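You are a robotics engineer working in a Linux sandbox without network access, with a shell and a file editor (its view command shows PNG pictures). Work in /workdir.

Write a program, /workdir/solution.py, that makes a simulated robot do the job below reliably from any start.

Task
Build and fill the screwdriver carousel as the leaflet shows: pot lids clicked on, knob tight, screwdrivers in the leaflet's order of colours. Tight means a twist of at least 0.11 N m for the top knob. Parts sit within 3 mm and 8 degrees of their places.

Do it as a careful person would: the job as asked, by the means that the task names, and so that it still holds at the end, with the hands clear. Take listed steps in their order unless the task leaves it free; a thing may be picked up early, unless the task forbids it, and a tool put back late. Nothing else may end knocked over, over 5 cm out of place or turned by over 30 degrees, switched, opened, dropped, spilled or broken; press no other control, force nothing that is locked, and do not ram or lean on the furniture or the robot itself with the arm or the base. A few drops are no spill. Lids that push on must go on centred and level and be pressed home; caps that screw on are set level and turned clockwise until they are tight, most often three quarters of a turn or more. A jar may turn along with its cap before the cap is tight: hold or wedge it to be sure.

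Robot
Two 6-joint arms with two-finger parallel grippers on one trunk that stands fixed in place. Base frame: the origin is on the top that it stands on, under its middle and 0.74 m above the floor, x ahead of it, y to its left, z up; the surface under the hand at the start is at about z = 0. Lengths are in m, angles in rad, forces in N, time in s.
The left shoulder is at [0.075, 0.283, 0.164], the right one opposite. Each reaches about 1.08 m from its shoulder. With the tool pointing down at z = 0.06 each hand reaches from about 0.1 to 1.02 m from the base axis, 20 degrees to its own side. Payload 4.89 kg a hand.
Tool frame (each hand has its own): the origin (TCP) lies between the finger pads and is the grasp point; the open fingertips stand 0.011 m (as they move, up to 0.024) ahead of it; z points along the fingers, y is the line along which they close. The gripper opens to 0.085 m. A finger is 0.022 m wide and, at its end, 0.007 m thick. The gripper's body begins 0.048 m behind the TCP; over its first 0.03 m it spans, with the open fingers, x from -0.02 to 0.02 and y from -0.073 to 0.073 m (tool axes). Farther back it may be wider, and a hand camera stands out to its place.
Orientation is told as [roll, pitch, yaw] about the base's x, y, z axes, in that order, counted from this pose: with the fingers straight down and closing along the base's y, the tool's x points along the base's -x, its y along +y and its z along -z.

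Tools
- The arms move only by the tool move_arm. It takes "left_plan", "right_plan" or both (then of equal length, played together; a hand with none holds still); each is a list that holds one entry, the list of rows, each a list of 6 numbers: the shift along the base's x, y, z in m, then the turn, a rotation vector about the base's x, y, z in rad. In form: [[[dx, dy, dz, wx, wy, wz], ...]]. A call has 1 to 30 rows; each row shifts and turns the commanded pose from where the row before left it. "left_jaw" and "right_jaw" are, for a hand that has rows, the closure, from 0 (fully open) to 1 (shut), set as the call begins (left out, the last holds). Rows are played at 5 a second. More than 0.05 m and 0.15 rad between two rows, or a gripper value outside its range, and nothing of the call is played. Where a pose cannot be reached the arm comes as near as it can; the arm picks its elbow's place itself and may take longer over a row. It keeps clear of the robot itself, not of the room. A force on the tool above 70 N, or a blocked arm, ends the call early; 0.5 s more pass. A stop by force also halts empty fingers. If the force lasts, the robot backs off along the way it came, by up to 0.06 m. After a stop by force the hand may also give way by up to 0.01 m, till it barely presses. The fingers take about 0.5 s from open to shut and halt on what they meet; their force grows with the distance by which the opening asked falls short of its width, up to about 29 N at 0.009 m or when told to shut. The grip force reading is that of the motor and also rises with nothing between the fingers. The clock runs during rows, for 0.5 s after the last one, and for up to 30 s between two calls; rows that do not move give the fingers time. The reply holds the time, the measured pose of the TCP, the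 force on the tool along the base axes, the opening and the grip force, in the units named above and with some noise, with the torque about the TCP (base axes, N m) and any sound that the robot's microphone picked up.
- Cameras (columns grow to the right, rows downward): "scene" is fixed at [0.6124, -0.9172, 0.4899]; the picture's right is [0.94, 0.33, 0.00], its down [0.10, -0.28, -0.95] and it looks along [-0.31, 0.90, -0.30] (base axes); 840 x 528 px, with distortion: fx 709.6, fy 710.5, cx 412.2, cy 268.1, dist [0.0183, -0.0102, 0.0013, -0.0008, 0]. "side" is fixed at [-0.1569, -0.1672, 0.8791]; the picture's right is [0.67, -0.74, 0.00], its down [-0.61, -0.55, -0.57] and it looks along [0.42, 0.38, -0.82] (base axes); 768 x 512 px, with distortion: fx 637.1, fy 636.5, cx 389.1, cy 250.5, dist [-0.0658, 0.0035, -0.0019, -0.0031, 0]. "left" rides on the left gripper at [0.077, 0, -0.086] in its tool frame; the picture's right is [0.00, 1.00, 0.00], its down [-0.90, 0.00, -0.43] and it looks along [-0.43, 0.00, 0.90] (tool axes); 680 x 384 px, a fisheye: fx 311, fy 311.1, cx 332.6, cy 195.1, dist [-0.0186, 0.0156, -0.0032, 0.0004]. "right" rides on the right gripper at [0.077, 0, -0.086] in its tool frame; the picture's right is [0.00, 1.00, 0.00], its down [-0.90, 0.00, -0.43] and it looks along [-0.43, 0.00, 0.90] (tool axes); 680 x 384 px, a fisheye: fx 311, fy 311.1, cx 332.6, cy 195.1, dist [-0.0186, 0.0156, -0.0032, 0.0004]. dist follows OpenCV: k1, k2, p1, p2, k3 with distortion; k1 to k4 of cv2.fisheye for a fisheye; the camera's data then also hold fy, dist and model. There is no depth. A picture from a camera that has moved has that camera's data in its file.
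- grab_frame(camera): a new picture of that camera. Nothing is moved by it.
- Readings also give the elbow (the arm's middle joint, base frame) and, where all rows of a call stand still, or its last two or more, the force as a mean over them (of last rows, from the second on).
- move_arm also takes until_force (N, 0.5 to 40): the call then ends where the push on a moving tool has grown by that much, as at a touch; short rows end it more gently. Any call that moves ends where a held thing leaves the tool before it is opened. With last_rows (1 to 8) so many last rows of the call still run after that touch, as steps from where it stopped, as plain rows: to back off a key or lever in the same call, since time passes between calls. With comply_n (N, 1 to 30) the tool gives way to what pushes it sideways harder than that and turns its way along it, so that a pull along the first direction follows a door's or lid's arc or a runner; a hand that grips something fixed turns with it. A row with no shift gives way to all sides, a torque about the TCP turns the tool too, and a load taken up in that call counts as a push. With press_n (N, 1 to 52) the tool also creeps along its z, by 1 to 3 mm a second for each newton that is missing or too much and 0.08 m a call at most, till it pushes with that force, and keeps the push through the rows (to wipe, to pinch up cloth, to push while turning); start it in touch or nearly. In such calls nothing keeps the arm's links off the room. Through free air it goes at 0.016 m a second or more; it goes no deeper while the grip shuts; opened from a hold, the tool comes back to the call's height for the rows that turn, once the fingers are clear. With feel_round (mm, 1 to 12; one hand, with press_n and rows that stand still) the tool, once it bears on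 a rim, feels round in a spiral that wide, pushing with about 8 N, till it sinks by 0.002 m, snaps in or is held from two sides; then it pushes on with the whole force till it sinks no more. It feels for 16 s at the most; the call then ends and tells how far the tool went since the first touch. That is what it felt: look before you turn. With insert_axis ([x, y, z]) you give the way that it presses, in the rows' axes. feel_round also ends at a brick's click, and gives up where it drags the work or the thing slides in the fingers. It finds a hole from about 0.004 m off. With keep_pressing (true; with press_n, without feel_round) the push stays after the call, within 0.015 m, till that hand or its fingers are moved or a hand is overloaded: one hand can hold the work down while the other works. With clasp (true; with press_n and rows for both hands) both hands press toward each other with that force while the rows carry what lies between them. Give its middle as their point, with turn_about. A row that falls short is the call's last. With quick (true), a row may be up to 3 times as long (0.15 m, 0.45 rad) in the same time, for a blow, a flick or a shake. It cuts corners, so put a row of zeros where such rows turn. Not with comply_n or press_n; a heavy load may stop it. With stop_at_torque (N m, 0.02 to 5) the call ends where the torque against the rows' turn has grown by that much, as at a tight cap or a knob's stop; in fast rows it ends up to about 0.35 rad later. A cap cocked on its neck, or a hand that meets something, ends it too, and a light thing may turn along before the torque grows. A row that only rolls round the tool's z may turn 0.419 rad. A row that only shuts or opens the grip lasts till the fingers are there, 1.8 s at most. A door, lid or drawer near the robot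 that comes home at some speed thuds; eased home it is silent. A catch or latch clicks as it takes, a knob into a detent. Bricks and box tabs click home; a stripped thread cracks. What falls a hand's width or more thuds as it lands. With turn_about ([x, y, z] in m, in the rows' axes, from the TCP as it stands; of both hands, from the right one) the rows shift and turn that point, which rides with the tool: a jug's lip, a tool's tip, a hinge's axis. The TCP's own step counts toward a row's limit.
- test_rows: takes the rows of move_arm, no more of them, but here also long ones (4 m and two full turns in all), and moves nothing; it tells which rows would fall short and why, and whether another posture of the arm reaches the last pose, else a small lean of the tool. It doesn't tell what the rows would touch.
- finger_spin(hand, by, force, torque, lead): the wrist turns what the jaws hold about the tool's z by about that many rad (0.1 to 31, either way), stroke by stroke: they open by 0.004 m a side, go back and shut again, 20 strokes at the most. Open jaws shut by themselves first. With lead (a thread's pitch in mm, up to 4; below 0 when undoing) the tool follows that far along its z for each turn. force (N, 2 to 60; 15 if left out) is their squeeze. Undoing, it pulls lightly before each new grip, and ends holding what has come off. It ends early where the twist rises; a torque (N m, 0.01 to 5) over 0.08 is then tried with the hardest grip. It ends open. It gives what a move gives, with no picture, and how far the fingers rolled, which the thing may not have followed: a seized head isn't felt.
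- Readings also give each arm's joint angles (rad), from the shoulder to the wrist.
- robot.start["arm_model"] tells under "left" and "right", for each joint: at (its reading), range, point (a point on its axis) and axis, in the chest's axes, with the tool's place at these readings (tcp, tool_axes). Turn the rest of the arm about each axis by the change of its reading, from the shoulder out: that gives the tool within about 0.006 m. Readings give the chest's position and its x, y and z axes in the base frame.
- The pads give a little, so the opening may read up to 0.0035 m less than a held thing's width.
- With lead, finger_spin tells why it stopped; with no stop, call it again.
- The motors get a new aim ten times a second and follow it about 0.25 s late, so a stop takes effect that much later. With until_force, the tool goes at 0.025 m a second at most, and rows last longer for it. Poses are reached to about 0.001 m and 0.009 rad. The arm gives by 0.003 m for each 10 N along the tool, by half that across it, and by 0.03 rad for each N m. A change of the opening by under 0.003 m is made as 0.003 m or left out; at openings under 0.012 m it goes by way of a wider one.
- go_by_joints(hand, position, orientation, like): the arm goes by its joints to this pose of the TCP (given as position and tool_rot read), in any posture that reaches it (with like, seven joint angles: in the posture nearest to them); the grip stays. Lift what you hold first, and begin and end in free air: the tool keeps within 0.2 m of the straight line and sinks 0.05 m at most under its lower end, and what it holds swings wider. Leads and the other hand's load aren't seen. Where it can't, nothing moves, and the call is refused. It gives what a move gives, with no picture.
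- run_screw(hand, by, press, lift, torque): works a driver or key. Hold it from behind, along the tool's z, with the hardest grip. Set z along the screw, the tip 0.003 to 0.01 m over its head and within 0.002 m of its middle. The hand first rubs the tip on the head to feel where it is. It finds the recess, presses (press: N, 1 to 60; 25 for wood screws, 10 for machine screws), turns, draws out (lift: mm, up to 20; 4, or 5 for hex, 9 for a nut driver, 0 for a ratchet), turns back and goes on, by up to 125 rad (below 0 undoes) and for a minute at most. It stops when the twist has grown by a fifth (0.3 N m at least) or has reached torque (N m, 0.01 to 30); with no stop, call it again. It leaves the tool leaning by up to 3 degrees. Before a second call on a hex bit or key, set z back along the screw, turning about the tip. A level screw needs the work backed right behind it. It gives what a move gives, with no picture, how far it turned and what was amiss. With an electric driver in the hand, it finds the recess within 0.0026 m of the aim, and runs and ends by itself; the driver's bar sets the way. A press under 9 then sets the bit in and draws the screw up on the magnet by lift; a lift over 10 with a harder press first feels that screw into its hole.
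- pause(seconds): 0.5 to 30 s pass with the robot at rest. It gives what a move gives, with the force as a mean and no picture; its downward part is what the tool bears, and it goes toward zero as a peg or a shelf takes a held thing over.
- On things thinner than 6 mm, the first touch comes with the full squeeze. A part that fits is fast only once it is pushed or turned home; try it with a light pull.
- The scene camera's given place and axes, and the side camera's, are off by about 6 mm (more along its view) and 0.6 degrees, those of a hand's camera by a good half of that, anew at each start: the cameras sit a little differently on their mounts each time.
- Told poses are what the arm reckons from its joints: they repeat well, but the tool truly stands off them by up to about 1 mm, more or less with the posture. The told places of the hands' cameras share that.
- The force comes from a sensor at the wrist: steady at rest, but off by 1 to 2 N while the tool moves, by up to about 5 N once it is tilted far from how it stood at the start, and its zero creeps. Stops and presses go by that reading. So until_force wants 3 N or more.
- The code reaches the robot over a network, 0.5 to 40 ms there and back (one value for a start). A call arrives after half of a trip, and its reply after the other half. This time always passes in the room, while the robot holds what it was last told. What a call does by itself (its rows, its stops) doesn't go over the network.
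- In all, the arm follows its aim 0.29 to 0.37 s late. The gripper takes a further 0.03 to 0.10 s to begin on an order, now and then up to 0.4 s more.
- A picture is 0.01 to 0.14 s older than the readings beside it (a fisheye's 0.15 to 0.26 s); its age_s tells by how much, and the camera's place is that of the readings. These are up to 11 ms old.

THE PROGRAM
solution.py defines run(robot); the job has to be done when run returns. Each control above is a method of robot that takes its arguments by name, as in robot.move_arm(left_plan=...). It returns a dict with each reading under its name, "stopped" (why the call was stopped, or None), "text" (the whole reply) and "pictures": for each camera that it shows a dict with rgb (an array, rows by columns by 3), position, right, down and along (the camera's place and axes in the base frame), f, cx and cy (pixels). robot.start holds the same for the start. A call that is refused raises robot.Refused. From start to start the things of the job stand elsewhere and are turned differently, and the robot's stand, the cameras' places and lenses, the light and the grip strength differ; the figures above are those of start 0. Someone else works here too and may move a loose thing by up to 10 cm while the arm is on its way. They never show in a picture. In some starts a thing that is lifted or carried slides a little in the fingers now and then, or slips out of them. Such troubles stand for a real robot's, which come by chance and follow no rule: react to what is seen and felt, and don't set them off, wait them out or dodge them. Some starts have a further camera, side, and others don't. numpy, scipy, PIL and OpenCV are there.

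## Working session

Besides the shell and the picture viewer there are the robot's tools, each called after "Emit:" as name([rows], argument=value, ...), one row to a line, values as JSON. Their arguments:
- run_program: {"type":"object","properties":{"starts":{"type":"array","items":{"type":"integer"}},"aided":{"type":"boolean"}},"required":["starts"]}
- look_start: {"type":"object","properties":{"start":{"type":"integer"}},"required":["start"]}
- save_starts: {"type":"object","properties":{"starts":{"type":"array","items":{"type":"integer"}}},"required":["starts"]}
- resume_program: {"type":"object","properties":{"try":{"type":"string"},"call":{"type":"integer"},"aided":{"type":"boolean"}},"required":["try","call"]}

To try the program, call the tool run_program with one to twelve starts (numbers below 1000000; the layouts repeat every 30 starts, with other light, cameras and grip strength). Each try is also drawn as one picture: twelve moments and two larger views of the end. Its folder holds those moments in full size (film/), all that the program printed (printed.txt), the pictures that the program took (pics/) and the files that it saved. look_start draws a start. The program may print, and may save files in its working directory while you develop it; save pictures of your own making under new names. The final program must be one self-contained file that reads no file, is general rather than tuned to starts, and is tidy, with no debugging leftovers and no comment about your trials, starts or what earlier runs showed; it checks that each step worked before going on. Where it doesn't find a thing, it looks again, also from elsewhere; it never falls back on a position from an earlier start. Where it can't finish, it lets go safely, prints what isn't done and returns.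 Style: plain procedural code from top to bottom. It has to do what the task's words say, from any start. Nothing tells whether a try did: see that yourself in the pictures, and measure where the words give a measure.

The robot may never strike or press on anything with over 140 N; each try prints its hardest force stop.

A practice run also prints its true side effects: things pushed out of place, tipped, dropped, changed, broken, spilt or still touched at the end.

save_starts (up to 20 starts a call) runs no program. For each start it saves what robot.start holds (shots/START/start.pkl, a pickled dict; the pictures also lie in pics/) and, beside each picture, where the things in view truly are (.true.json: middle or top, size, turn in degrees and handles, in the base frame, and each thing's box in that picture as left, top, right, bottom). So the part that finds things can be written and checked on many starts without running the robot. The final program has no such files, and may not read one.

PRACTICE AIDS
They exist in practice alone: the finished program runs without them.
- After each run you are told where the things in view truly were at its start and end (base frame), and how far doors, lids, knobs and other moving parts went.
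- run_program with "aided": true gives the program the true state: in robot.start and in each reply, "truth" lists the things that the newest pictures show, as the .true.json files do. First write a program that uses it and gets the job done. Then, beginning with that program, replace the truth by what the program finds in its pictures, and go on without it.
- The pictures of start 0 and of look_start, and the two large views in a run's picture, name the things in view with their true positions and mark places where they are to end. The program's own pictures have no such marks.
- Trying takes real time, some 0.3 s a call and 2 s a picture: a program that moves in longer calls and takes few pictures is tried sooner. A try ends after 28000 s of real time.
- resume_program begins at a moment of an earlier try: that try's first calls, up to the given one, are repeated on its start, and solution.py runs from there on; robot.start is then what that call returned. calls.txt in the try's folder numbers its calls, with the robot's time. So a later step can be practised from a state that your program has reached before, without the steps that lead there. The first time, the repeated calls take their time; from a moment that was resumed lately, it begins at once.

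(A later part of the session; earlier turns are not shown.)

```bash
cd /workdir && wc -l src/main.py src/tail.py && sed -n 1,420p src/main.py
```

```text
 1106 src/main.py
  101 src/tail.py
 1207 total
"""Build and fill the screwdriver carousel with the right arm and its hand camera.

Lengths are in mm and angles in degrees, save where they go to or come from the robot.
The hand's orientation is a heading (where its camera looks) and a tilt (fingers forward).
A part's place is the middle of its underside.
"""
from contextlib import suppress
from itertools import product

import cv2
import numpy as np
from scipy.optimize import least_squares
from scipy.spatial.transform import Rotation

# The leaflet's order, which runs counter-clockwise as seen from above.
COLOURS = ['green', 'yellow', 'orange', 'red', 'pink', 'purple', 'blue', 'teal']
STEPS = ['bearing', 'turntable'] + 3 * ['pot'] + 3 * ['lid'] + ['column', 'disc', 'knob'] + COLOURS

# Hue and its span, lowest and highest saturation, lowest and highest value,
# in a picture that is balanced on the table's colour.
PAINTS = {
    'table': (38, 11, .145, .33, .5, 1.8), 'bare': (38, 13, .1, .31, .55, 1.8), 'shaded': (42, 16, .08, .33, .25, 2.2),
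    'grey': (0, 999, -1, .14, .9, 9), 'pale': (0, 999, -1, .14, .6, 9),
    'slate': (0, 999, -1, .2, -1, .8), 'dark': (0, 999, -1, 9, -1, .68), 'brass': (42, 9, .4, .74, .5, 9),
    'red': (3, 11, .5, 9, .25, 9), 'orange': (24, 9, .62, 9, .4, 9),
    'yellow': (50, 11, .52, 9, .6, 9), 'green': (125, 35, .28, 9, .15, 9),
    'teal': (180, 20, .33, 9, .2, 9), 'blue': (226, 22, .35, 9, .25, 9),
    'purple': (276, 22, .28, 9, .2, 9), 'pink': (336, 19, .3, .56, .65, 9),
}

# bodies: cylinders (radius, height); width: where it is gripped; low: the fingertips' height on it;
# seat: its height in the carousel; entry: the height at which it first meets its seat;
# rims: round outlines, each the paint inside it and its circles (radius, height);
# flanks: straight outlines (paint, radius, lowest and highest height);
# signs: rings (height, inner radius, outer radius, paint, whether that paint is wanted there).
PARTS = {
    'foot': dict(
        bodies=[(70, 12), (5, 132)], seat=0,
        rims=[('slate', [(70, 10), (70, 1), (68.5, 12)])],
        signs=[(12, 15, 66, 'slate', True), (6, 76, 84, 'slate', False)]),
    'bearing': dict(
        bodies=[(17, 9)], width=34, low=1, seat=12, entry=132,
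        rims=[(None, [(17, 8.5), (17, .5)]), (None, [(16.7, 9)]), ('dark', [(5.8, 9)])],
        signs=[(9, 8, 15, 'brass', True), (9, 0, 3.5, 'dark', True), (4, 22, 26, 'shaded', True)]),
    'turntable': dict(
        bodies=[(68, 8), (14, 26)], width=28, low=9, seat=21, entry=132,
        rims=[('blue', [(68, 4), (68, 0)])],
        signs=[(4, 20, 65, 'blue', True), (2, 73, 81, 'blue', False)]),
    'pot': dict(
        bodies=[(14, 24)], width=28, low=6, seat=25, entry=29,
        rims=[('dark', [(10.1, 24)]), (None, [(14, 14), (14, .5), (12.5, 24)])],
        signs=[(24, 10.5, 13, 'pale', True), (24, 0, 8, 'dark', True), (12, 23, 27, 'shaded', True)]),
    'lid': dict(
        bodies=[(15.3, 9)], width=30.6, low=2, seat=45, entry=49,
        rims=[(None, [(15.3, 8.5), (15.3, .5)]), (None, [(15, 9)])],
        signs=[(9, 5, 13, 'yellow', True), (9, 0, 5, 'yellow', True), (4, 20, 24, 'shaded', True)]),
    'column': dict(
        bodies=[(11, 49)], width=22, low=24, seat=47, entry=132,
        rims=[('dark', [(5.3, 49)]), (None, [(11, 48.5), (11, .5)]), (None, [(10.7, 49)])],
        signs=[(49, 6.5, 10, 'grey', True), (49, 0, 3.5, 'dark', True), (49, 13, 16, 'shaded', True)]),
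    'disc': dict(
        bodies=[(58, 8), (14, 20)], width=28, low=10, seat=96, entry=132,
        rims=[('pale', [(57.8, 8)]), (None, [(58, 7.5), (58, .3)])],
        signs=[(8, 18, 38, 'grey', True), (8, 51, 56, 'grey', True), (4, 64, 72, 'grey', False)]),
    'knob': dict(
        bodies=[(14, 19)], width=28, low=3, seat=123, entry=132,
        rims=[('dark', [(14, 17), (14, 1), (12, 19)])],
        signs=[(17, 0, 11, 'dark', True), (3, 0, 11, 'dark', True), (9, 22, 26, 'bare', True)]),
}
PARTS.update({colour: dict(
    bodies=[(7.5, 108)], width=15, low=81, seat=66, entry=104, rest=6,
    rims=[(colour, [(7.5, 106), (7.5, 101), (6.4, 108)])], flanks=[(colour, 6.9, 52, 80)],
    signs=[(108, 0, 6, colour, True), (78, 0, 4, colour, True), (50, 0, 4, colour, True),
           (108, 10, 14, colour, False)]) for colour in COLOURS})
# The seats on the two plates: their orbit, the radii of their edges, their count, and the edges' contrast.
SEATS = {'turntable': (44, (14.7, 17.2), 3, .15), 'disc': (45, (4.5,), 8, .3)}

# Parts that go far down the spindle are held aslant, so that the palm passes the spindle's top.
ASLANT, ANY_TILT = [28], [0, 10, 20, 30]

DOWN = np.diag([-1., 1, -1])
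UP = np.array([0., 0, 1])
WORK_MIDDLE = np.array([310., 190, 0])
SHIFTS = np.mgrid[-4:4.1:.5, -4:4.1:.5].reshape(2, -1).T
SLIDES = np.mgrid[-5:5.1:.5, -.7:.8:.7, -12:2.1:1].reshape(3, -1).T
S = {}


# ---------------------------------------------------------------- moving

def unit(angle):
    angle = np.radians(angle)
    return np.stack([np.cos(angle), np.sin(angle), 0 * angle], -1)


def bearing_of(vector):
    return np.degrees(np.arctan2(vector[1], vector[0]))


def wrap(angle, period=360):
    return (angle + period / 2) % period - period / 2


def lean(heading, tilt):
    return Rotation.from_euler('ZY', [heading, -tilt], degrees=True).as_matrix() @ DOWN


def level(point, height):
    return np.array([point[0], point[1], height], float)


def apart(a, b):
    return np.hypot(a[0] - b[0], a[1] - b[1])


def fingertip(width):
    """How far the fingertips stand ahead of the TCP at an opening."""
    return 11 + 57.15 * (np.sqrt(1 - (width / 114.3 - .092) ** 2) - .759)


def wrist(tcp, axes):
    """The right arm's three wrist housings, its swing, and how much reach it has to spare."""
    centre = tcp - 242 * axes[:, 2]
    swing = bearing_of(centre - S['shoulder']) - np.degrees(np.arcsin(134 / max(apart(centre, S['shoulder']), 134)))
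    side = unit(swing + 90)
    link = np.cross(axes[:, 2], side)
    middle = centre - 100 * link / np.linalg.norm(link)
    first = middle - 127 * side
    return np.array([centre, middle, first]), swing, 790 - np.linalg.norm(first - S['shoulder'])


def record(reply):
    S['reply'] = reply
    S['tcp'] = 1000 * np.array(reply['right_position'])
    S['axes'] = Rotation.from_euler('xyz', reply['right_tool_rot']).as_matrix() @ DOWN
    S['force'] = np.array(reply.get('right_mean force', reply['right_contact_force']))
    S['width'] = 1000 * reply['right_width']
    S['snapped'] |= any(line.startswith('heard') and 'snap' in line for line in reply['text'].split('\n'))


def take_aim():
    """Take the measured pose for the commanded one."""
    S['aim'], S['aim_axes'] = S['tcp'], S['axes']
    swing = wrist(S['tcp'], S['axes'])[1]
    S['heading'] = swing + wrap(bearing_of(S['axes'][:, 1]) - 90 - swing)
    S['tilt'] = np.degrees(np.arcsin(S['axes'][:, 2] @ unit(S['heading'])))


def row(shift, start_axes, end_axes):
    return [float(value) for value in np.r_[shift / 1000, Rotation.from_matrix(end_axes @ start_axes.T).as_rotvec()]]


def move(to, heading=None, tilt=None, width=None, step=40, touch=None):
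    """Go straight to a pose. With touch (N), stop at a contact and return False."""
    heading = S['heading'] if heading is None else heading
    tilt = S['tilt'] if tilt is None else tilt
    way = to - S['aim']
    if width is None and np.linalg.norm(way) + abs(heading - S['heading']) + abs(tilt - S['tilt']) < .25:
        return True
    count = int(max(np.linalg.norm(way) / step, np.hypot(heading - S['heading'], tilt - S['tilt']) / 7.5)) + 1
    poses = [S['aim_axes']] + [lean(*angles) for angles in
                               np.linspace([S['heading'], S['tilt']], [heading, tilt], count + 1)[1:]]
    rows = [row(way / count, a, b) for a, b in zip(poses, poses[1:])] + 2 * [6 * [0.]]
    options = {} if touch is None else {'until_force': touch}
    if width is not None:
        options['right_jaw'] = 1 - width / 85
    for first in range(0, len(rows), 30):
        record(S['robot'].move_arm(right_plan=[rows[first:first + 30]], **options))
        stopped = S['reply']['stopped']
        if stopped and "row's line" in stopped:
            S['aim'] = S['aim'] + way * ((S['tcp'] - S['aim']) @ way) / (way @ way)
            S['aim_axes'] = poses[-1]
            return False
        if stopped:
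            take_aim()
            raise RuntimeError(stopped)
    S['aim'], S['aim_axes'], S['heading'], S['tilt'] = np.array(to, float), poses[-1], heading, tilt
    if np.linalg.norm(S['force']) < 2.5:
        if np.linalg.norm(S['tcp'] - to) > 6:
            take_aim()
            raise RuntimeError('the arm fell short')
        S['aim'] += .3 * (S['tcp'] - S['aim'])
    return True


def set_jaws(width):
    record(S['robot'].move_arm(right_plan=[3 * [6 * [0.]]], right_jaw=1 - width / 85))


def sink(height):
    """Go straight down to a height or till the tool rests on something; tell whether it got there."""
    free = S['force'][2]
    while S['aim'][2] > height + .5 and not move(level(S['aim'], height), step=5, touch=4):
        for _ in range(2):
            move(level(S['aim'], max(S['aim'][2] - 1.5, height)))
            if S['force'][2] - free > 2.5:
                return False
    return True


def rise(height):
    if height > S['aim'][2]:
        move(level(S['aim'], height), step=15)


def travel(to, heading, tilt, width=None):
    """Go to a pose above the work; the hand turns over the carousel, where it has room."""
    rise(min(to[2], clear_height()))
    if abs(heading - S['heading']) + abs(tilt - S['tilt']) > 3:
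        hub = level(S['centre'], max(to[2], clear_height()))
        if apart(S['aim'], hub) > 70:
            move(hub, width=width)
        move(hub, heading, tilt, width)
    move(to, heading, tilt, width)


def clear_height():
    """The TCP's height at which the hand and its load pass over all the parts."""
    tallest = 174 if COLOURS[0] in S['done'] else 136
    load = -(lean(0, S['hold']['tilt']) @ S['hold']['offset'])[2] if S['hold'] else 28
    return tallest + load + 14


def park_left_arm():
    """Raise the left arm and swing it aside, along a path of joint angles."""
    model = S['robot'].start['arm_model']['left']
    waypoints = [S['reply']['left_joint angles'], [0, 0, 0, .4, .4, np.pi / 2, 0], [1.2, 0, 0, .3, .3, np.pi / 2, 0]]
    poses = []
    for start, end in zip(waypoints, waypoints[1:]):
        for angles in np.linspace(start, end, int(np.abs(np.subtract(end, start)).max() / .06) + 2):
            tcp, axes = np.array(model['tcp']), np.eye(3)
            for joint in reversed(range(7)):
                turn = Rotation.from_rotvec(np.array(model['axis'][joint]) * (angles[joint] - model['at'][joint]))
                tcp = turn.apply(tcp - model['point'][joint]) + model['point'][joint]
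                axes = turn.as_matrix() @ axes
            poses.append((1000 * tcp, axes))
    rows = [row(b[0] - a[0], a[1], b[1]) for a, b in zip(poses, poses[1:])]
    for first in range(0, len(rows), 30):
        record(S['robot'].move_arm(left_plan=[rows[first:first + 30]]))
    if S['reply']['left_position'][2] < .5:
        raise RuntimeError('the left arm is in the way')


# ---------------------------------------------------------------- seeing

def project(pic, points):
    seen = (points - pic['eye']) @ pic['axes'].T
    radius = np.hypot(seen[..., 0], seen[..., 1]) + 1e-9
    angle = np.arctan2(radius, seen[..., 2])
    scale = angle * np.polyval([*pic['dist'][::-1], 1], angle * angle) / radius
    return np.stack([pic['f'] * scale * seen[..., 0] + pic['cx'], pic['fy'] * scale * seen[..., 1] + pic['cy']], -1)


def sample(image, pixels):
    flat = pixels.reshape(-1, pixels.shape[-2], 2).astype(np.float32)
    return cv2.remap(image, flat, None, cv2.INTER_LINEAR).reshape(pixels.shape[:-1] + image.shape[2:])


def remount(pic, mount):
    """Reckon a picture's camera pose from the tool's, with a correcting shift and turn of the mount."""
    eye, axes = S['camera']
    pic['eye'] = pic['tcp'] + pic['tool'] @ (eye + mount[:3])
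    pic['axes'] = Rotation.from_rotvec(mount[3:6], degrees=True).as_matrix() @ axes @ pic['tool'].T


def grid(middle, half, step):
    offsets = np.arange(-round(half / step), round(half / step) + 1) * step
    return middle + np.stack([*np.meshgrid(offsets, offsets), np.zeros(2 * offsets.shape)], -1)


def unhidden(pic):
    """A mask of the pixels that lie inside the lens and are not covered by the fingers."""
    rows, columns = np.indices(pic['rgb'].shape[:2])
    mask = (np.hypot(columns - pic['cx'], rows - pic['cy']) < 1.03 * pic['f']) & (rows > 1) & (rows < len(rows) - 19)
    mask = mask.astype(np.float32)
    half, tip = pic['width'] / 2, fingertip(pic['width'])
    pad = [(12.5, half + y, tip + z) for y in (-1.5, 15) for z in (2, -40)]
    links = [(21, half - 1.5, tip - 37), (21, half + 26, tip - 37), (21, 75, -50), (21, 75, -70), (21, 4, -50)]
    for side in (-1, 1):
        for corners in (pad, links):
            points = np.array([(x * face, y * side, z) for x, y, z in corners for face in (-1, 1)])
            outline = project(pic, pic['tcp'] + points @ pic['tool'].T)
            cv2.fillConvexPoly(mask, cv2.convexHull(outline.round().astype(np.int32)), 0)
    return mask


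def white_of(pic, image):
    """The colour of a grey that is as bright as the table, whose beige is the commonest colour in the work area."""
    pixels = project(pic, grid(WORK_MIDDLE, 230, 10))
    colours = sample(image, pixels)[sample(pic['clear'], pixels) > .99] + 1
    alike = np.ptp(np.log(colours / colours[::20, None]), axis=2) < .09
    return np.median(colours[alike[alike.sum(1).argmax()]], 0) * np.float32([.91, .98, 1.11])


def look():
    pic = dict(S['robot'].grab_frame(camera='right')['pictures']['right'],
               width=S['width'], tcp=S['tcp'], tool=S['axes'], paints={})
    remount(pic, S['mount'])
    pic['clear'] = unhidden(pic)
    image = cv2.GaussianBlur(pic['rgb'].astype(np.float32), (0, 0), .7)
    if S['white'] is None:
        S['white'] = white_of(pic, image)
    pic['image'] = np.minimum(image / S['white'], 255 / S['white'].max())
    return pic


def likeness(pic, paint, pixels):
    """How much a picture looks like a paint at these pixels, from 0 to 1."""
    if paint not in pic['paints']:
        hue, span, pale, rich, dim, bright = PAINTS[paint]
        h, s, v = cv2.split(cv2.cvtColor(pic['image'], cv2.COLOR_RGB2HSV))
        margins = [(span - abs(wrap(h - hue))) / 6, (s - pale) / .06, (rich - s) / .06,
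                   (v - dim) / .15, (bright - v) / .15]
        pic['paints'][paint] = np.uint8(255 * np.clip(np.minimum.reduce(margins) + .5, 0, 1))
    return sample(pic['paints'][paint], pixels) / np.float32(255)


def peak(places, scores, middle, half, avoid):
    """The place with the highest score within a square and outside some circles, and that score."""
    scores = scores * (np.abs(places - middle)[..., :2].max(2) <= half)
    for x, y, radius in avoid:
        scores[np.hypot(places[..., 0] - x, places[..., 1] - y) < radius] = 0
    best = np.unravel_index(scores.argmax(), scores.shape)
    return places[best], scores[best]


def spot(pics, kind, middle, half, avoid=()):
    """The upright part's likeliest place within a square, by its colours, and a score of about 0 to 1."""
    signs = PARTS[kind]['signs']
    rim = max(sign[2] for sign in signs)
    step = 4 if rim > 50 else 1.5
    places = grid(middle, half + rim, step)
    scores = np.ones((len(pics),) + places.shape[:2], np.float32)
    for height, inner, outer, paint, wanted in signs:
        radius = np.linalg.norm(grid(0, outer, step), axis=2)
        ring = np.float32((radius >= inner) & (radius <= outer))
        ring /= ring.sum()
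        for score, pic in zip(scores, pics):
            pixels = project(pic, places + height * UP)
            clear, match = sample(pic['clear'], pixels), likeness(pic, paint, pixels)
            share = cv2.filter2D(clear * (match if wanted else 1 - match), -1, ring)
            score *= np.maximum(share / np.maximum(cv2.filter2D(clear, -1, ring), .7) - .2, 0) / .8
    return peak(places, np.sort(scores, 0)[-3:].mean(0), middle, half, avoid)


def spot_fallen(pics, kind, middle, half, avoid):
    """The likeliest middle of a grey part that lies on its side, the bearing of its axis, and a score up to 1."""
    radius, length = PARTS[kind]['bodies'][0]
    places, around = grid(level(middle, radius), half + 36, 1.5), grid(0, 36, 1.5)
    grey, views = 0, 0
    for pic in pics:
        pixels = project(pic, places)
        seen = sample(pic['clear'], pixels) * (np.linalg.norm(places - pic['eye'], axis=2) < 1.2 * pic['eye'][2])
        grey, views = grey + seen * likeness(pic, 'grey', pixels), views + seen
    grey = np.where(views > .5, grey / np.maximum(views, .5), .5)
    choices = []
    for angle in range(0, 180, 4):
        beyond = np.maximum(abs(around @ unit(angle)) - length / 2, abs(around @ unit(angle + 90)) - radius)
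        inside, outside = beyond < 0, (beyond > 0) & (beyond < 6)
        scores = cv2.filter2D(grey, -1, inside / inside.sum() - outside / outside.sum())
        place, score = peak(places, scores, middle, half, avoid)
        choices.append((place, angle, score))
    return max(choices, key=lambda choice: choice[2])


def outward(tangents, spokes):
    normals = tangents[:, ::-1] * [1, -1] / np.linalg.norm(tangents, axis=1, keepdims=True)
    return normals * np.sign((normals * spokes).sum())


def outlines(pic, kind, place, axes):
    """For each of a part's outlines: the paint inside it, its visible points in the part's frame, and their normals."""
    for paint, circles in PARTS[kind]['rims']:
        count = int(np.clip(circles[0][0] * 3, 36, 120))
        each = np.arange(count)
        points = np.array([radius * unit(each * 360 / count) + height * UP for radius, height in circles])
        pixels = project(pic, place + points @ axes.T)
        normals = outward(np.roll(pixels[0], 1, 0) - np.roll(pixels[0], -1, 0), pixels[0] - pixels[0].mean(0))
        yield paint, points[(pixels * normals).sum(2).argmax(0), each], normals
    for (paint, radius, low, high), side in product(PARTS[kind].get('flanks', []), (-90, 90)):
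        middles = np.arange(low, high, 2.)[:, None] * UP
        points = middles + radius * unit(bearing_of((pic['eye'] - place) @ axes) + side)
        inner, pixels = (project(pic, place + line @ axes.T) for line in (middles, points))
        yield paint, points, outward(np.gradient(pixels, axis=0), pixels - inner)


def edge_at(pic, paint, pixels, normals):
    """The contrast across these pixels, and how much it looks like an edge of that paint (0 to 1)."""
    inner, outer = sample(pic['image'], pixels - normals), sample(pic['image'], pixels + normals)
    contrast = np.linalg.norm(inner - outer, axis=-1)
    relative = contrast / (.3 + (inner + outer).mean(-1) / 2)
    inside = likeness(pic, paint, pixels - 2.5 * normals) if paint else 1
    return contrast, relative / (relative + .2) * (.25 + .75 * inside) * sample(pic['clear'], pixels)


def trace(pic, kind, place, axes, reach):
    """Search for edges along a part's outlines, so many pixels to either side.

    Returns the outline points in the part's frame, the edges' pixels and normals, and how many points are in view.
    """
    found, visible = [], 0
    steps = np.arange(-reach - .5, reach + .6, .5)
    for paint, points, normals in outlines(pic, kind, place, axes):
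        pixels, each = project(pic, place + points @ axes.T), np.arange(len(points))
        lines = pixels[:, None] + steps[:, None] * normals[:, None]
        contrast, strength = edge_at(pic, paint, lines, normals[:, None])
        strength = strength[:, 1:-1] * (contrast[:, 1:-1] >= np.maximum(contrast[:, :-2], contrast[:, 2:]))
        best = strength.argmax(1)
        before, at, after = (contrast[each, best + shift] for shift in range(3))
        offsets = steps[best + 1] + .25 * np.clip((before - after) / np.minimum(before - 2 * at + after, -1e-6), -1, 1)
        clear = sample(pic['clear'], lines).min(1) > .99
        keep = clear & (strength[each, best] > .27)
        visible += clear.sum()
        found.append((points[keep], (pixels + offsets[:, None] * normals)[keep], normals[keep]))
    return [np.concatenate(column) for column in zip(*found)] + [visible]


def misfit(pic, edges, place, axes):
    points, pixels, normals, _ = edges
    return ((project(pic, place + points @ axes.T) - pixels) * normals).sum(1)
```

```bash
cd /workdir && sed -n 420,780p src/main.py
```

```text
    return ((project(pic, place + points @ axes.T) - pixels) * normals).sum(1)


def fit(pic, kind, pose, trials, spread):
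    """Fit pose(values) to a part's edges, starting from the best of the trials.

    The values are expected near zero, with the given spread. Returns them and the share of the outline that fits.
    """
    score = 0
    for paint, points, normals in outlines(pic, kind, *pose(0 * trials[0])):
        still, *shifted = (project(pic, place + points @ axes.T)
                           for place, axes in map(pose, np.eye(len(spread) + 1)[:, 1:]))
        score += edge_at(pic, paint, still + np.tensordot(trials, shifted - still, 1), normals)[1].sum(1)
    values = trials[(score - .3 * ((trials / spread) ** 2).sum(1)).argmax()]
    for _ in range(2):
        edges = trace(pic, kind, *pose(values), 2)
        if len(edges[0]) < 8:
            return values, 0
        values = least_squares(lambda v: np.r_[misfit(pic, edges, *pose(v)), .3 * v / spread], values,
                               loss='cauchy', f_scale=.5, max_nfev=15).x
    return values, (abs(misfit(pic, edges, *pose(values))) < .8).sum() / max(edges[3], 20)


def measure(pic, kind, place):
    """The exact place of an upright part that stands within a few mm of the given one, or None."""
    shift, share = fit(pic, kind, lambda v: (place + level(v, 0), np.eye(3)), SHIFTS, [5, 5])
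    return place + level(shift, 0) if share > .45 else None


def pattern_turn(pic, centre, orbit, radii, count, cap):
    """The turn of so many equal circles that lie evenly round a centre, by the contrast across them."""
    turns = np.arange(0, 360, .25)
    middles, ring = centre + orbit * unit(turns)[:, None], unit(np.arange(0, 360, 7.5))
    score = 0
    for radius in radii:
        inner, outer = (project(pic, middles + (radius + side) * ring) for side in (-.7, .7))
        contrast = np.linalg.norm(sample(pic['image'], inner) - sample(pic['image'], outer), axis=2)
        score += (np.minimum(contrast, cap) * sample(pic['clear'], inner) * sample(pic['clear'], outer)).mean(1)
    return turns[score.reshape(count, -1).sum(0).argmax()]


def presence(pic, kind, place):
    """How much of a part's first sign shows at a place, from 0 to 1."""
    height, inner, outer, paint, _ = PARTS[kind]['signs'][0]
    ring = np.linspace(inner, outer, 4)[:, None, None] * unit(np.arange(0, 360, 15))
    pixels = project(pic, place + height * UP + ring)
    clear = sample(pic['clear'], pixels)
    return (clear * likeness(pic, paint, pixels)).mean() / max(clear.mean(), .3)


def calibrate(pics, places):
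    """Find how the camera sits on the hand from the big round parts' rims in many pictures."""
    kinds = list(places)
    values = np.r_[S['mount'], np.ravel([places[kind][:2] for kind in kinds])]
    weights = np.r_[3 * [1 / 4], 3 * [1 / .4], 2 * len(kinds) * [0]]

    def errors(trial):
        for pic in pics:
            remount(pic, trial)
        centres = trial[6:].reshape(-1, 2)
        return np.concatenate([misfit(pic, edges, level(centres[index], 0), np.eye(3))
                               for pic, index, edges in sightings] + [trial * weights])

    for reach in (8, 5, 3, 2, 2):
        sightings = [(pic, index, trace(pic, kinds[index], level(centre, 0), np.eye(3), reach))
                     for pic in pics for index, centre in enumerate(values[6:].reshape(-1, 2))
                     if apart(pic['eye'], centre) < 220]
        values = least_squares(errors, values, loss='cauchy', f_scale=reach / 5, max_nfev=10).x
        residual = np.median(abs(errors(values)))
    S['mount'] = values[:6]
    for pic in pics:
        pic['clear'] = unhidden(pic)
    return level(values[6:], 0), residual


# ---------------------------------------------------------------- finding

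def view_from(eye, heading, tilt):
    """Take a picture with the camera at this point, or as near to it as the arm reaches."""
    axes = lean(heading, tilt)
    tcp = eye - axes @ S['camera'][0]
    while wrist(tcp, axes)[2] < 0:
        tcp = tcp + 10 * unit(bearing_of(S['shoulder'] - tcp))
    while min(apart(tcp, post) - post[2] for post in S['fixed']) < 100:
        tcp = tcp + 10 * unit(bearing_of(WORK_MIDDLE - tcp))
    with suppress(RuntimeError):
        travel(tcp, heading, tilt, None if S['hold'] else 85)
    return look()


def survey(heading, tilt):
    """Pictures of the whole work area from above."""
    eyes = [(430, -40), (170, -40), (170, 110), (430, 110), (430, 260), (200, 260), (240, 400), (420, 400)]
    return [view_from(level(eye, 360), heading, tilt) for eye in eyes]


def footprints(thing):
    """Circles in which a thing cannot stand, because another or the robot is there."""
    others = [(*other['place'][:2], PARTS[other['kind']]['bodies'][0][0] + 4)
              for other in S['loose'] if other is not thing and other['place'] is not None]
    return others + [(*S['centre'][:2], 75)] + [(x, y, radius + 10) for x, y, radius, _ in S['fixed']]


def find(pics, thing, middle, half, least):
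    """Look for a thing on the table and note its place; tell whether it was found."""
    kind = thing['kind']
    place, score = spot(pics, kind, level(middle, PARTS[kind].get('rest', 0)), half, footprints(thing))
    # The screwdrivers hide one another, so they score lower.
    found = score > (least / 2 if kind in COLOURS else least)
    if found:
        thing.update(place=place, lies=None)
        if kind in COLOURS:
            S['block'][kind] = place
    return found


def find_fallen(pics, thing, middle, half):
    """Look for a thing that lies on its side; note its middle and the bearing of its top end."""
    if thing['kind'] not in ('column', 'pot'):
        return False
    place, angle, score = spot_fallen(pics, thing['kind'], middle, half, footprints(thing))
    if score > .65:
        expected = bearing_of(place - middle) if thing['lies'] is None else thing['lies']
        thing.update(place=place, lies=expected + wrap(angle - expected, 180))
    return score > .65


def search(thing):
    """Look for a thing that is not at its place: round where it last was, then everywhere from three sides."""
    if thing['place'] is not None:
        last, thing['place'] = thing['place'], None
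        eyes = [.75 * last + .25 * WORK_MIDDLE + 70 * unit(angle) for angle in (0, 120, 240)]
        pics = [view_from(level(eye, 360), -80, -15) for eye in eyes]
        if find(pics, thing, last, 140, .45) or find_fallen(pics, thing, last, 140):
            return
    for heading, tilt in ((-80, -15), (70, 0), (170, -10)):
        pics = survey(heading, tilt)
        if find(pics, thing, WORK_MIDDLE, 360, .4) or find_fallen(pics, thing, WORK_MIDDLE, 360):
            return
    raise LookupError('it was not found')


def refresh(pic):
    """Follow the loose things that have left their places; tell whether any has."""
    moved = False
    for thing in S['loose']:
        if thing['place'] is not None and apart(thing['place'], pic['tcp']) < 200:
            if spot([pic], thing['kind'], thing['place'], 6)[1] < .2:
                moved |= find([pic], thing, thing['place'], 120, .65)
    return moved


def map_surroundings(pics):
    """Note the lower edge of the leaflets along the far side, and posts for all else that is not table or a part."""
    places = grid(WORK_MIDDLE, 450, 10)
    bare, views = 0, 0
    for pic in pics:
        pixels = project(pic, places)
        seen = sample(pic['clear'], pixels) * (np.linalg.norm(places - pic['eye'], axis=2) < 1.8 * pic['eye'][2])
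        bare, views = bare + seen * likeness(pic, 'table', pixels), views + seen
    row_ends = np.where(bare > .4 * views, places[..., 0], 0).max(1)
    S['leaflets'] = max(np.median(row_ends[25:-30]), WORK_MIDDLE[0] + 220)
    taken = (bare < .4 * views) & (places[..., 0] < S['leaflets'])
    for x, y, radius in footprints(None) + [(*place[:2], 45) for place in S['block'].values()]:
        taken &= np.hypot(places[..., 0] - x, places[..., 1] - y) > radius + 15
    heights = np.minimum(50 * cv2.distanceTransform(taken.astype(np.uint8), cv2.DIST_L2, 3) - 25, 60)
    S['clutter'] = np.c_[places[taken][:, :2], np.full(taken.sum(), 5), heights[taken]]


def camera_on_hand(pic):
    """The told place and axes of a picture's camera in the tool's frame."""
    left, _, right = np.linalg.svd([pic['right'], pic['down'], pic['along']])
    return (1000 * np.array(pic['position']) - S['tcp']) @ S['axes'], left @ right @ S['axes']


def get_bearings():
    """Survey the table, calibrate the camera round the foot, and find the parts."""
    S['camera'] = camera_on_hand(S['robot'].start['pictures']['right'])
    pics = []
    for heading, tilt in ((-80, -15), (70, 0), (170, -10)):
        pics += survey(heading, tilt)
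        robot_itself = [(x, y, radius + 60) for x, y, radius, _ in S['fixed']]
        spots = {kind: spot(pics, kind, WORK_MIDDLE, 360, robot_itself) for kind in ('foot', 'turntable', 'disc')}
        if spots['foot'][1] < .4:
            continue
        S['centre'] = spots['foot'][0]
        for angle in (-60, 30, 120, 210):
            pics.append(view_from(S['centre'] - 35 * unit(angle) + 262 * UP, angle, 0))
        S['centre'], residual = calibrate(pics, {kind: place for kind, (place, score) in spots.items() if score > .4})
        if residual < .5:
            break
    else:
        raise RuntimeError('the foot was not found')
    for kind in ['turntable', 'disc', 'bearing'] + 3 * ['pot'] + 3 * ['lid'] + ['column', 'knob'] + COLOURS:
        S['loose'].append({'kind': kind, 'place': None, 'lies': None})
        middle, half = (np.mean(list(S['block'].values()), 0), 150) if S['block'] else (WORK_MIDDLE, 360)
        find(pics, S['loose'][-1], middle, half, .4)
    map_surroundings(pics)


def count_round(pic, kinds, count):
    """Keep the numbering of a plate's seats in step with the parts in them, however far the plate has spun."""
    scores = [sum(presence(pic, kind, socket(kind, index + shift)) for kind, index in fitted() if kind in kinds)
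              + .7 * (shift == 0) for shift in range(count)]
    S['turn'] += 360 / count * np.argmax(scores)


def see_carousel(pic):
    """Measure where the carousel stands, by its uppermost round plate, and how that plate is turned."""
    there = ['foot'] + S['done'] + ([] if S['hold'] else [S['step']])
    plates = [kind for kind in ('disc', 'turntable', 'foot') if kind in there]
    plates = plates[:2] if plates[0] == S['step'] else plates[:1]
    for moved, kind in product((False, True), plates):
        place, score = level(S['centre'], PARTS[kind]['seat']), 1
        if moved:
            place, score = spot([pic], kind, place, 130)
        place = measure(pic, kind, place) if score > .15 else None
        if place is not None:
            break
    else:
        return False
    S['centre'] = level(place, 0)
    if kind != 'foot':
        orbit, radii, count, cap = SEATS[kind]
        spin = wrap(pattern_turn(pic, place + 8 * UP, orbit, radii, count, cap) - S['turn'], 360 / count)
        S['turn'] += spin
        if moved or abs(spin) > 6:
            count_round(pic, COLOURS if kind == 'disc' else ['lid' if 'lid' in S['done'] else 'pot'], count)
    return True


def carousel_views():
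    """Pictures in which the carousel was measured: from above, then from higher up and from other sides."""
    heading, tilt = S['heading'], S['tilt'] if S['hold'] else np.clip(S['tilt'], 0, 10)
    for height, heading in ((0, heading), (60, heading), (60, 70), (60, 180), (60, -40)):
        ahead = (55 - 2 * tilt) * unit(heading)
        if S['hold'] and S['step'] in SEATS:
            ahead += min((120 * unit(heading + side) for side in (-90, 90)), key=lambda aside: aside[1] - aside[0])
        travel(level(S['centre'] + ahead, clear_height() + height), heading, tilt)
        pic = look()
        if see_carousel(pic):
            yield pic


# ---------------------------------------------------------------- planning

def hand_spheres(width):
    """The hand as spheres (x, y, z, radius) in the tool's frame."""
    half, tip = width / 2, fingertip(width)
    finger = [(x, half + 6.5, tip - back, 6.5) for x in (-5, 5) for back in (6, 18, 30)]
    finger += [(x, y, z, 10) for x in (-8, 8)
               for y, z in ((half + 10, -20), (half + 26, -33), (half / 2 + 45, -52), (59, -72))]
    finger += [(0, 25, -68, 20)]
    body = [(0, 0, -68, 20), (0, 0, -125, 38), (0, 0, -170, 38), (-44, 0, -100, 15), (55, 0, -110, 14), (85, 0, -105, 22)]
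    return np.array(finger + [(x, -y, z, radius) for x, y, z, radius in finger] + body)


def socket(kind, index):
    """Where a part belongs in the carousel; the index counts the seats or the holes."""
    place = level(S['centre'], PARTS[kind]['seat'])
    if kind in ('pot', 'lid'):
        return place + 44 * unit(S['turn'] + 120 * index)
    if kind in COLOURS:
        return place + 45 * unit(S['turn'] + 45 * index)
    return place


def fitted():
    """The parts in the carousel, each with the number of its seat."""
    return [(kind, COLOURS.index(kind) if kind in COLOURS else S['done'][:step].count(kind))
            for step, kind in enumerate(S['done'])]


def posts(skip=None):
    """The parts, the screwdrivers' block and the robot's own bases as posts (x, y, radius, height)."""
    standing = [(thing['kind'], thing['place']) for thing in S['loose'] if thing is not skip and thing['place'] is not None]
    standing += [(kind, socket(kind, index)) for kind, index in fitted()] + [('foot', S['centre'])]
    parts = [(*place[:2], radius, place[2] + height) for kind, place in standing for radius, height in PARTS[kind]['bodies']]
    return np.array(parts + [(*place[:2], 31, 44) for place in S['block'].values()] + S['fixed'])


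def gaps(spheres, cylinders):
    """For each post, the gap to the nearest sphere."""
    out = np.linalg.norm(spheres[:, None, :2] - cylinders[:, :2], axis=2) - cylinders[:, 2]
    above = spheres[:, None, 2] - cylinders[:, 3]
    distance = np.hypot(np.maximum(out, 0), np.maximum(above, 0)) + np.minimum(np.maximum(out, above), 0)
    return (distance - spheres[:, None, 3]).min(0)


def leaflet_gaps(spheres):
    """For each sphere, the gap to the leaflets, which lean back at 60 degrees."""
    return .87 * (S['leaflets'] - spheres[:, 0]) + .5 * spheres[:, 2] - spheres[:, 3]


def plan(place, offsets, width, top, skip=None, liked=None, headings=range(-100, 245, 5)):
    """The cost, heading and tilt of the pose with most room for the hand at a place and on the way up to a height.

    offsets gives, for each tilt on offer, the way from the TCP to the place in the tool's frame.
    """
    hand, known = hand_spheres(width), posts(skip)
    clutter = S['clutter'][np.linalg.norm(S['clutter'][:, :2] - place[:2], axis=1) < 130]
    liked = wrist(place, DOWN)[1] if liked is None else liked
    choices = []
    for (tilt, offset), heading in product(offsets.items(), headings):
        heading = 72 + wrap(heading - 72)
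        axes = lean(heading, tilt)
        tcp = place - axes @ offset
        cost = .4 * abs(tilt) + .03 * abs(wrap(heading - liked))
        cost += 300 * sum(abs(heading - a) < 25 and tilt == b for a, b in S['failed'])
        for pose in (tcp, level(tcp, top), level(S['centre'], top)):
            housings, swing, spare = wrist(pose, axes)
            cost += 200 * max(-spare, 0) + 200 * max(abs(heading - swing) - 163, 0)
            spheres = np.r_[np.c_[pose + hand[:, :3] @ axes.T, hand[:, 3]], np.c_[housings, 3 * [60]]]
            cost += (np.maximum(10 - gaps(spheres, known), 0) ** 2).sum()
            if pose is tcp:
                cost += 1.5 * (10 - gaps(spheres, clutter).min(initial=10))
                cost += np.maximum(10 - leaflet_gaps(spheres), 0).sum()
        choices.append((cost, heading, tilt))
    return min(choices)


def free_place(thing):
    """The place on the table that has most room round it for the hand."""
    places, others = grid(WORK_MIDDLE, 180, 10).reshape(-1, 3), np.r_[posts(thing), S['clutter']]
    reaches = others[:, 2] + np.clip(others[:, 3], 0, 120) / 2
    room = (np.linalg.norm(places[:, None, :2] - others[:, :2], axis=2) - reaches).min(1)
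    return places[(np.minimum(room, 60) - np.linalg.norm(places - WORK_MIDDLE, axis=1) / 20).argmax()]


def grip_offset(width, low, tilt):
    """The way from the TCP to a point that lies so far below the fingertips, in the tool's frame."""
    slope = np.radians(tilt)
    height = low + fingertip(width) * np.cos(slope) + 11 * np.sin(slope)
    return lean(0, tilt).T @ [12 * np.sin(slope), 0, -height]


def raising_offsets(kind):
    """For each backward tilt, the way from the TCP to the middle of a lying part that is to be raised upright."""
    part, offsets = PARTS[kind], {}
    radius, length = part['bodies'][0]
    for tilt in (-50, -42, -34):
        ahead = (lean(0, tilt) @ grip_offset(part['width'], part['low'] - length / 2, tilt + 90))[0]
        below = (lean(0, -tilt) @ grip_offset(part['width'], 1.5 - radius, -tilt))[2]
        offsets[tilt] = lean(0, tilt).T @ [ahead, 0, below]
    return offsets


# ---------------------------------------------------------------- handling

def holding(width):
    return abs(S['width'] - width + 1) < 3.5 and S['reply']['right_grip_force'] > 5


def close_on(place, offset, width, tilt):
    """Lower the open fingers round a part and shut them; it will be carried at the given tilt."""
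    tcp = place - lean(S['heading'], S['tilt']) @ offset
    move(level(tcp, S['aim'][2]))
    if not sink(tcp[2]) and S['tcp'][2] > tcp[2] + 3:
        raise RuntimeError('the fingers met something')
    move(level(S['aim'], max(S['aim'][2], S['tcp'][2])))
    set_jaws(0)
```

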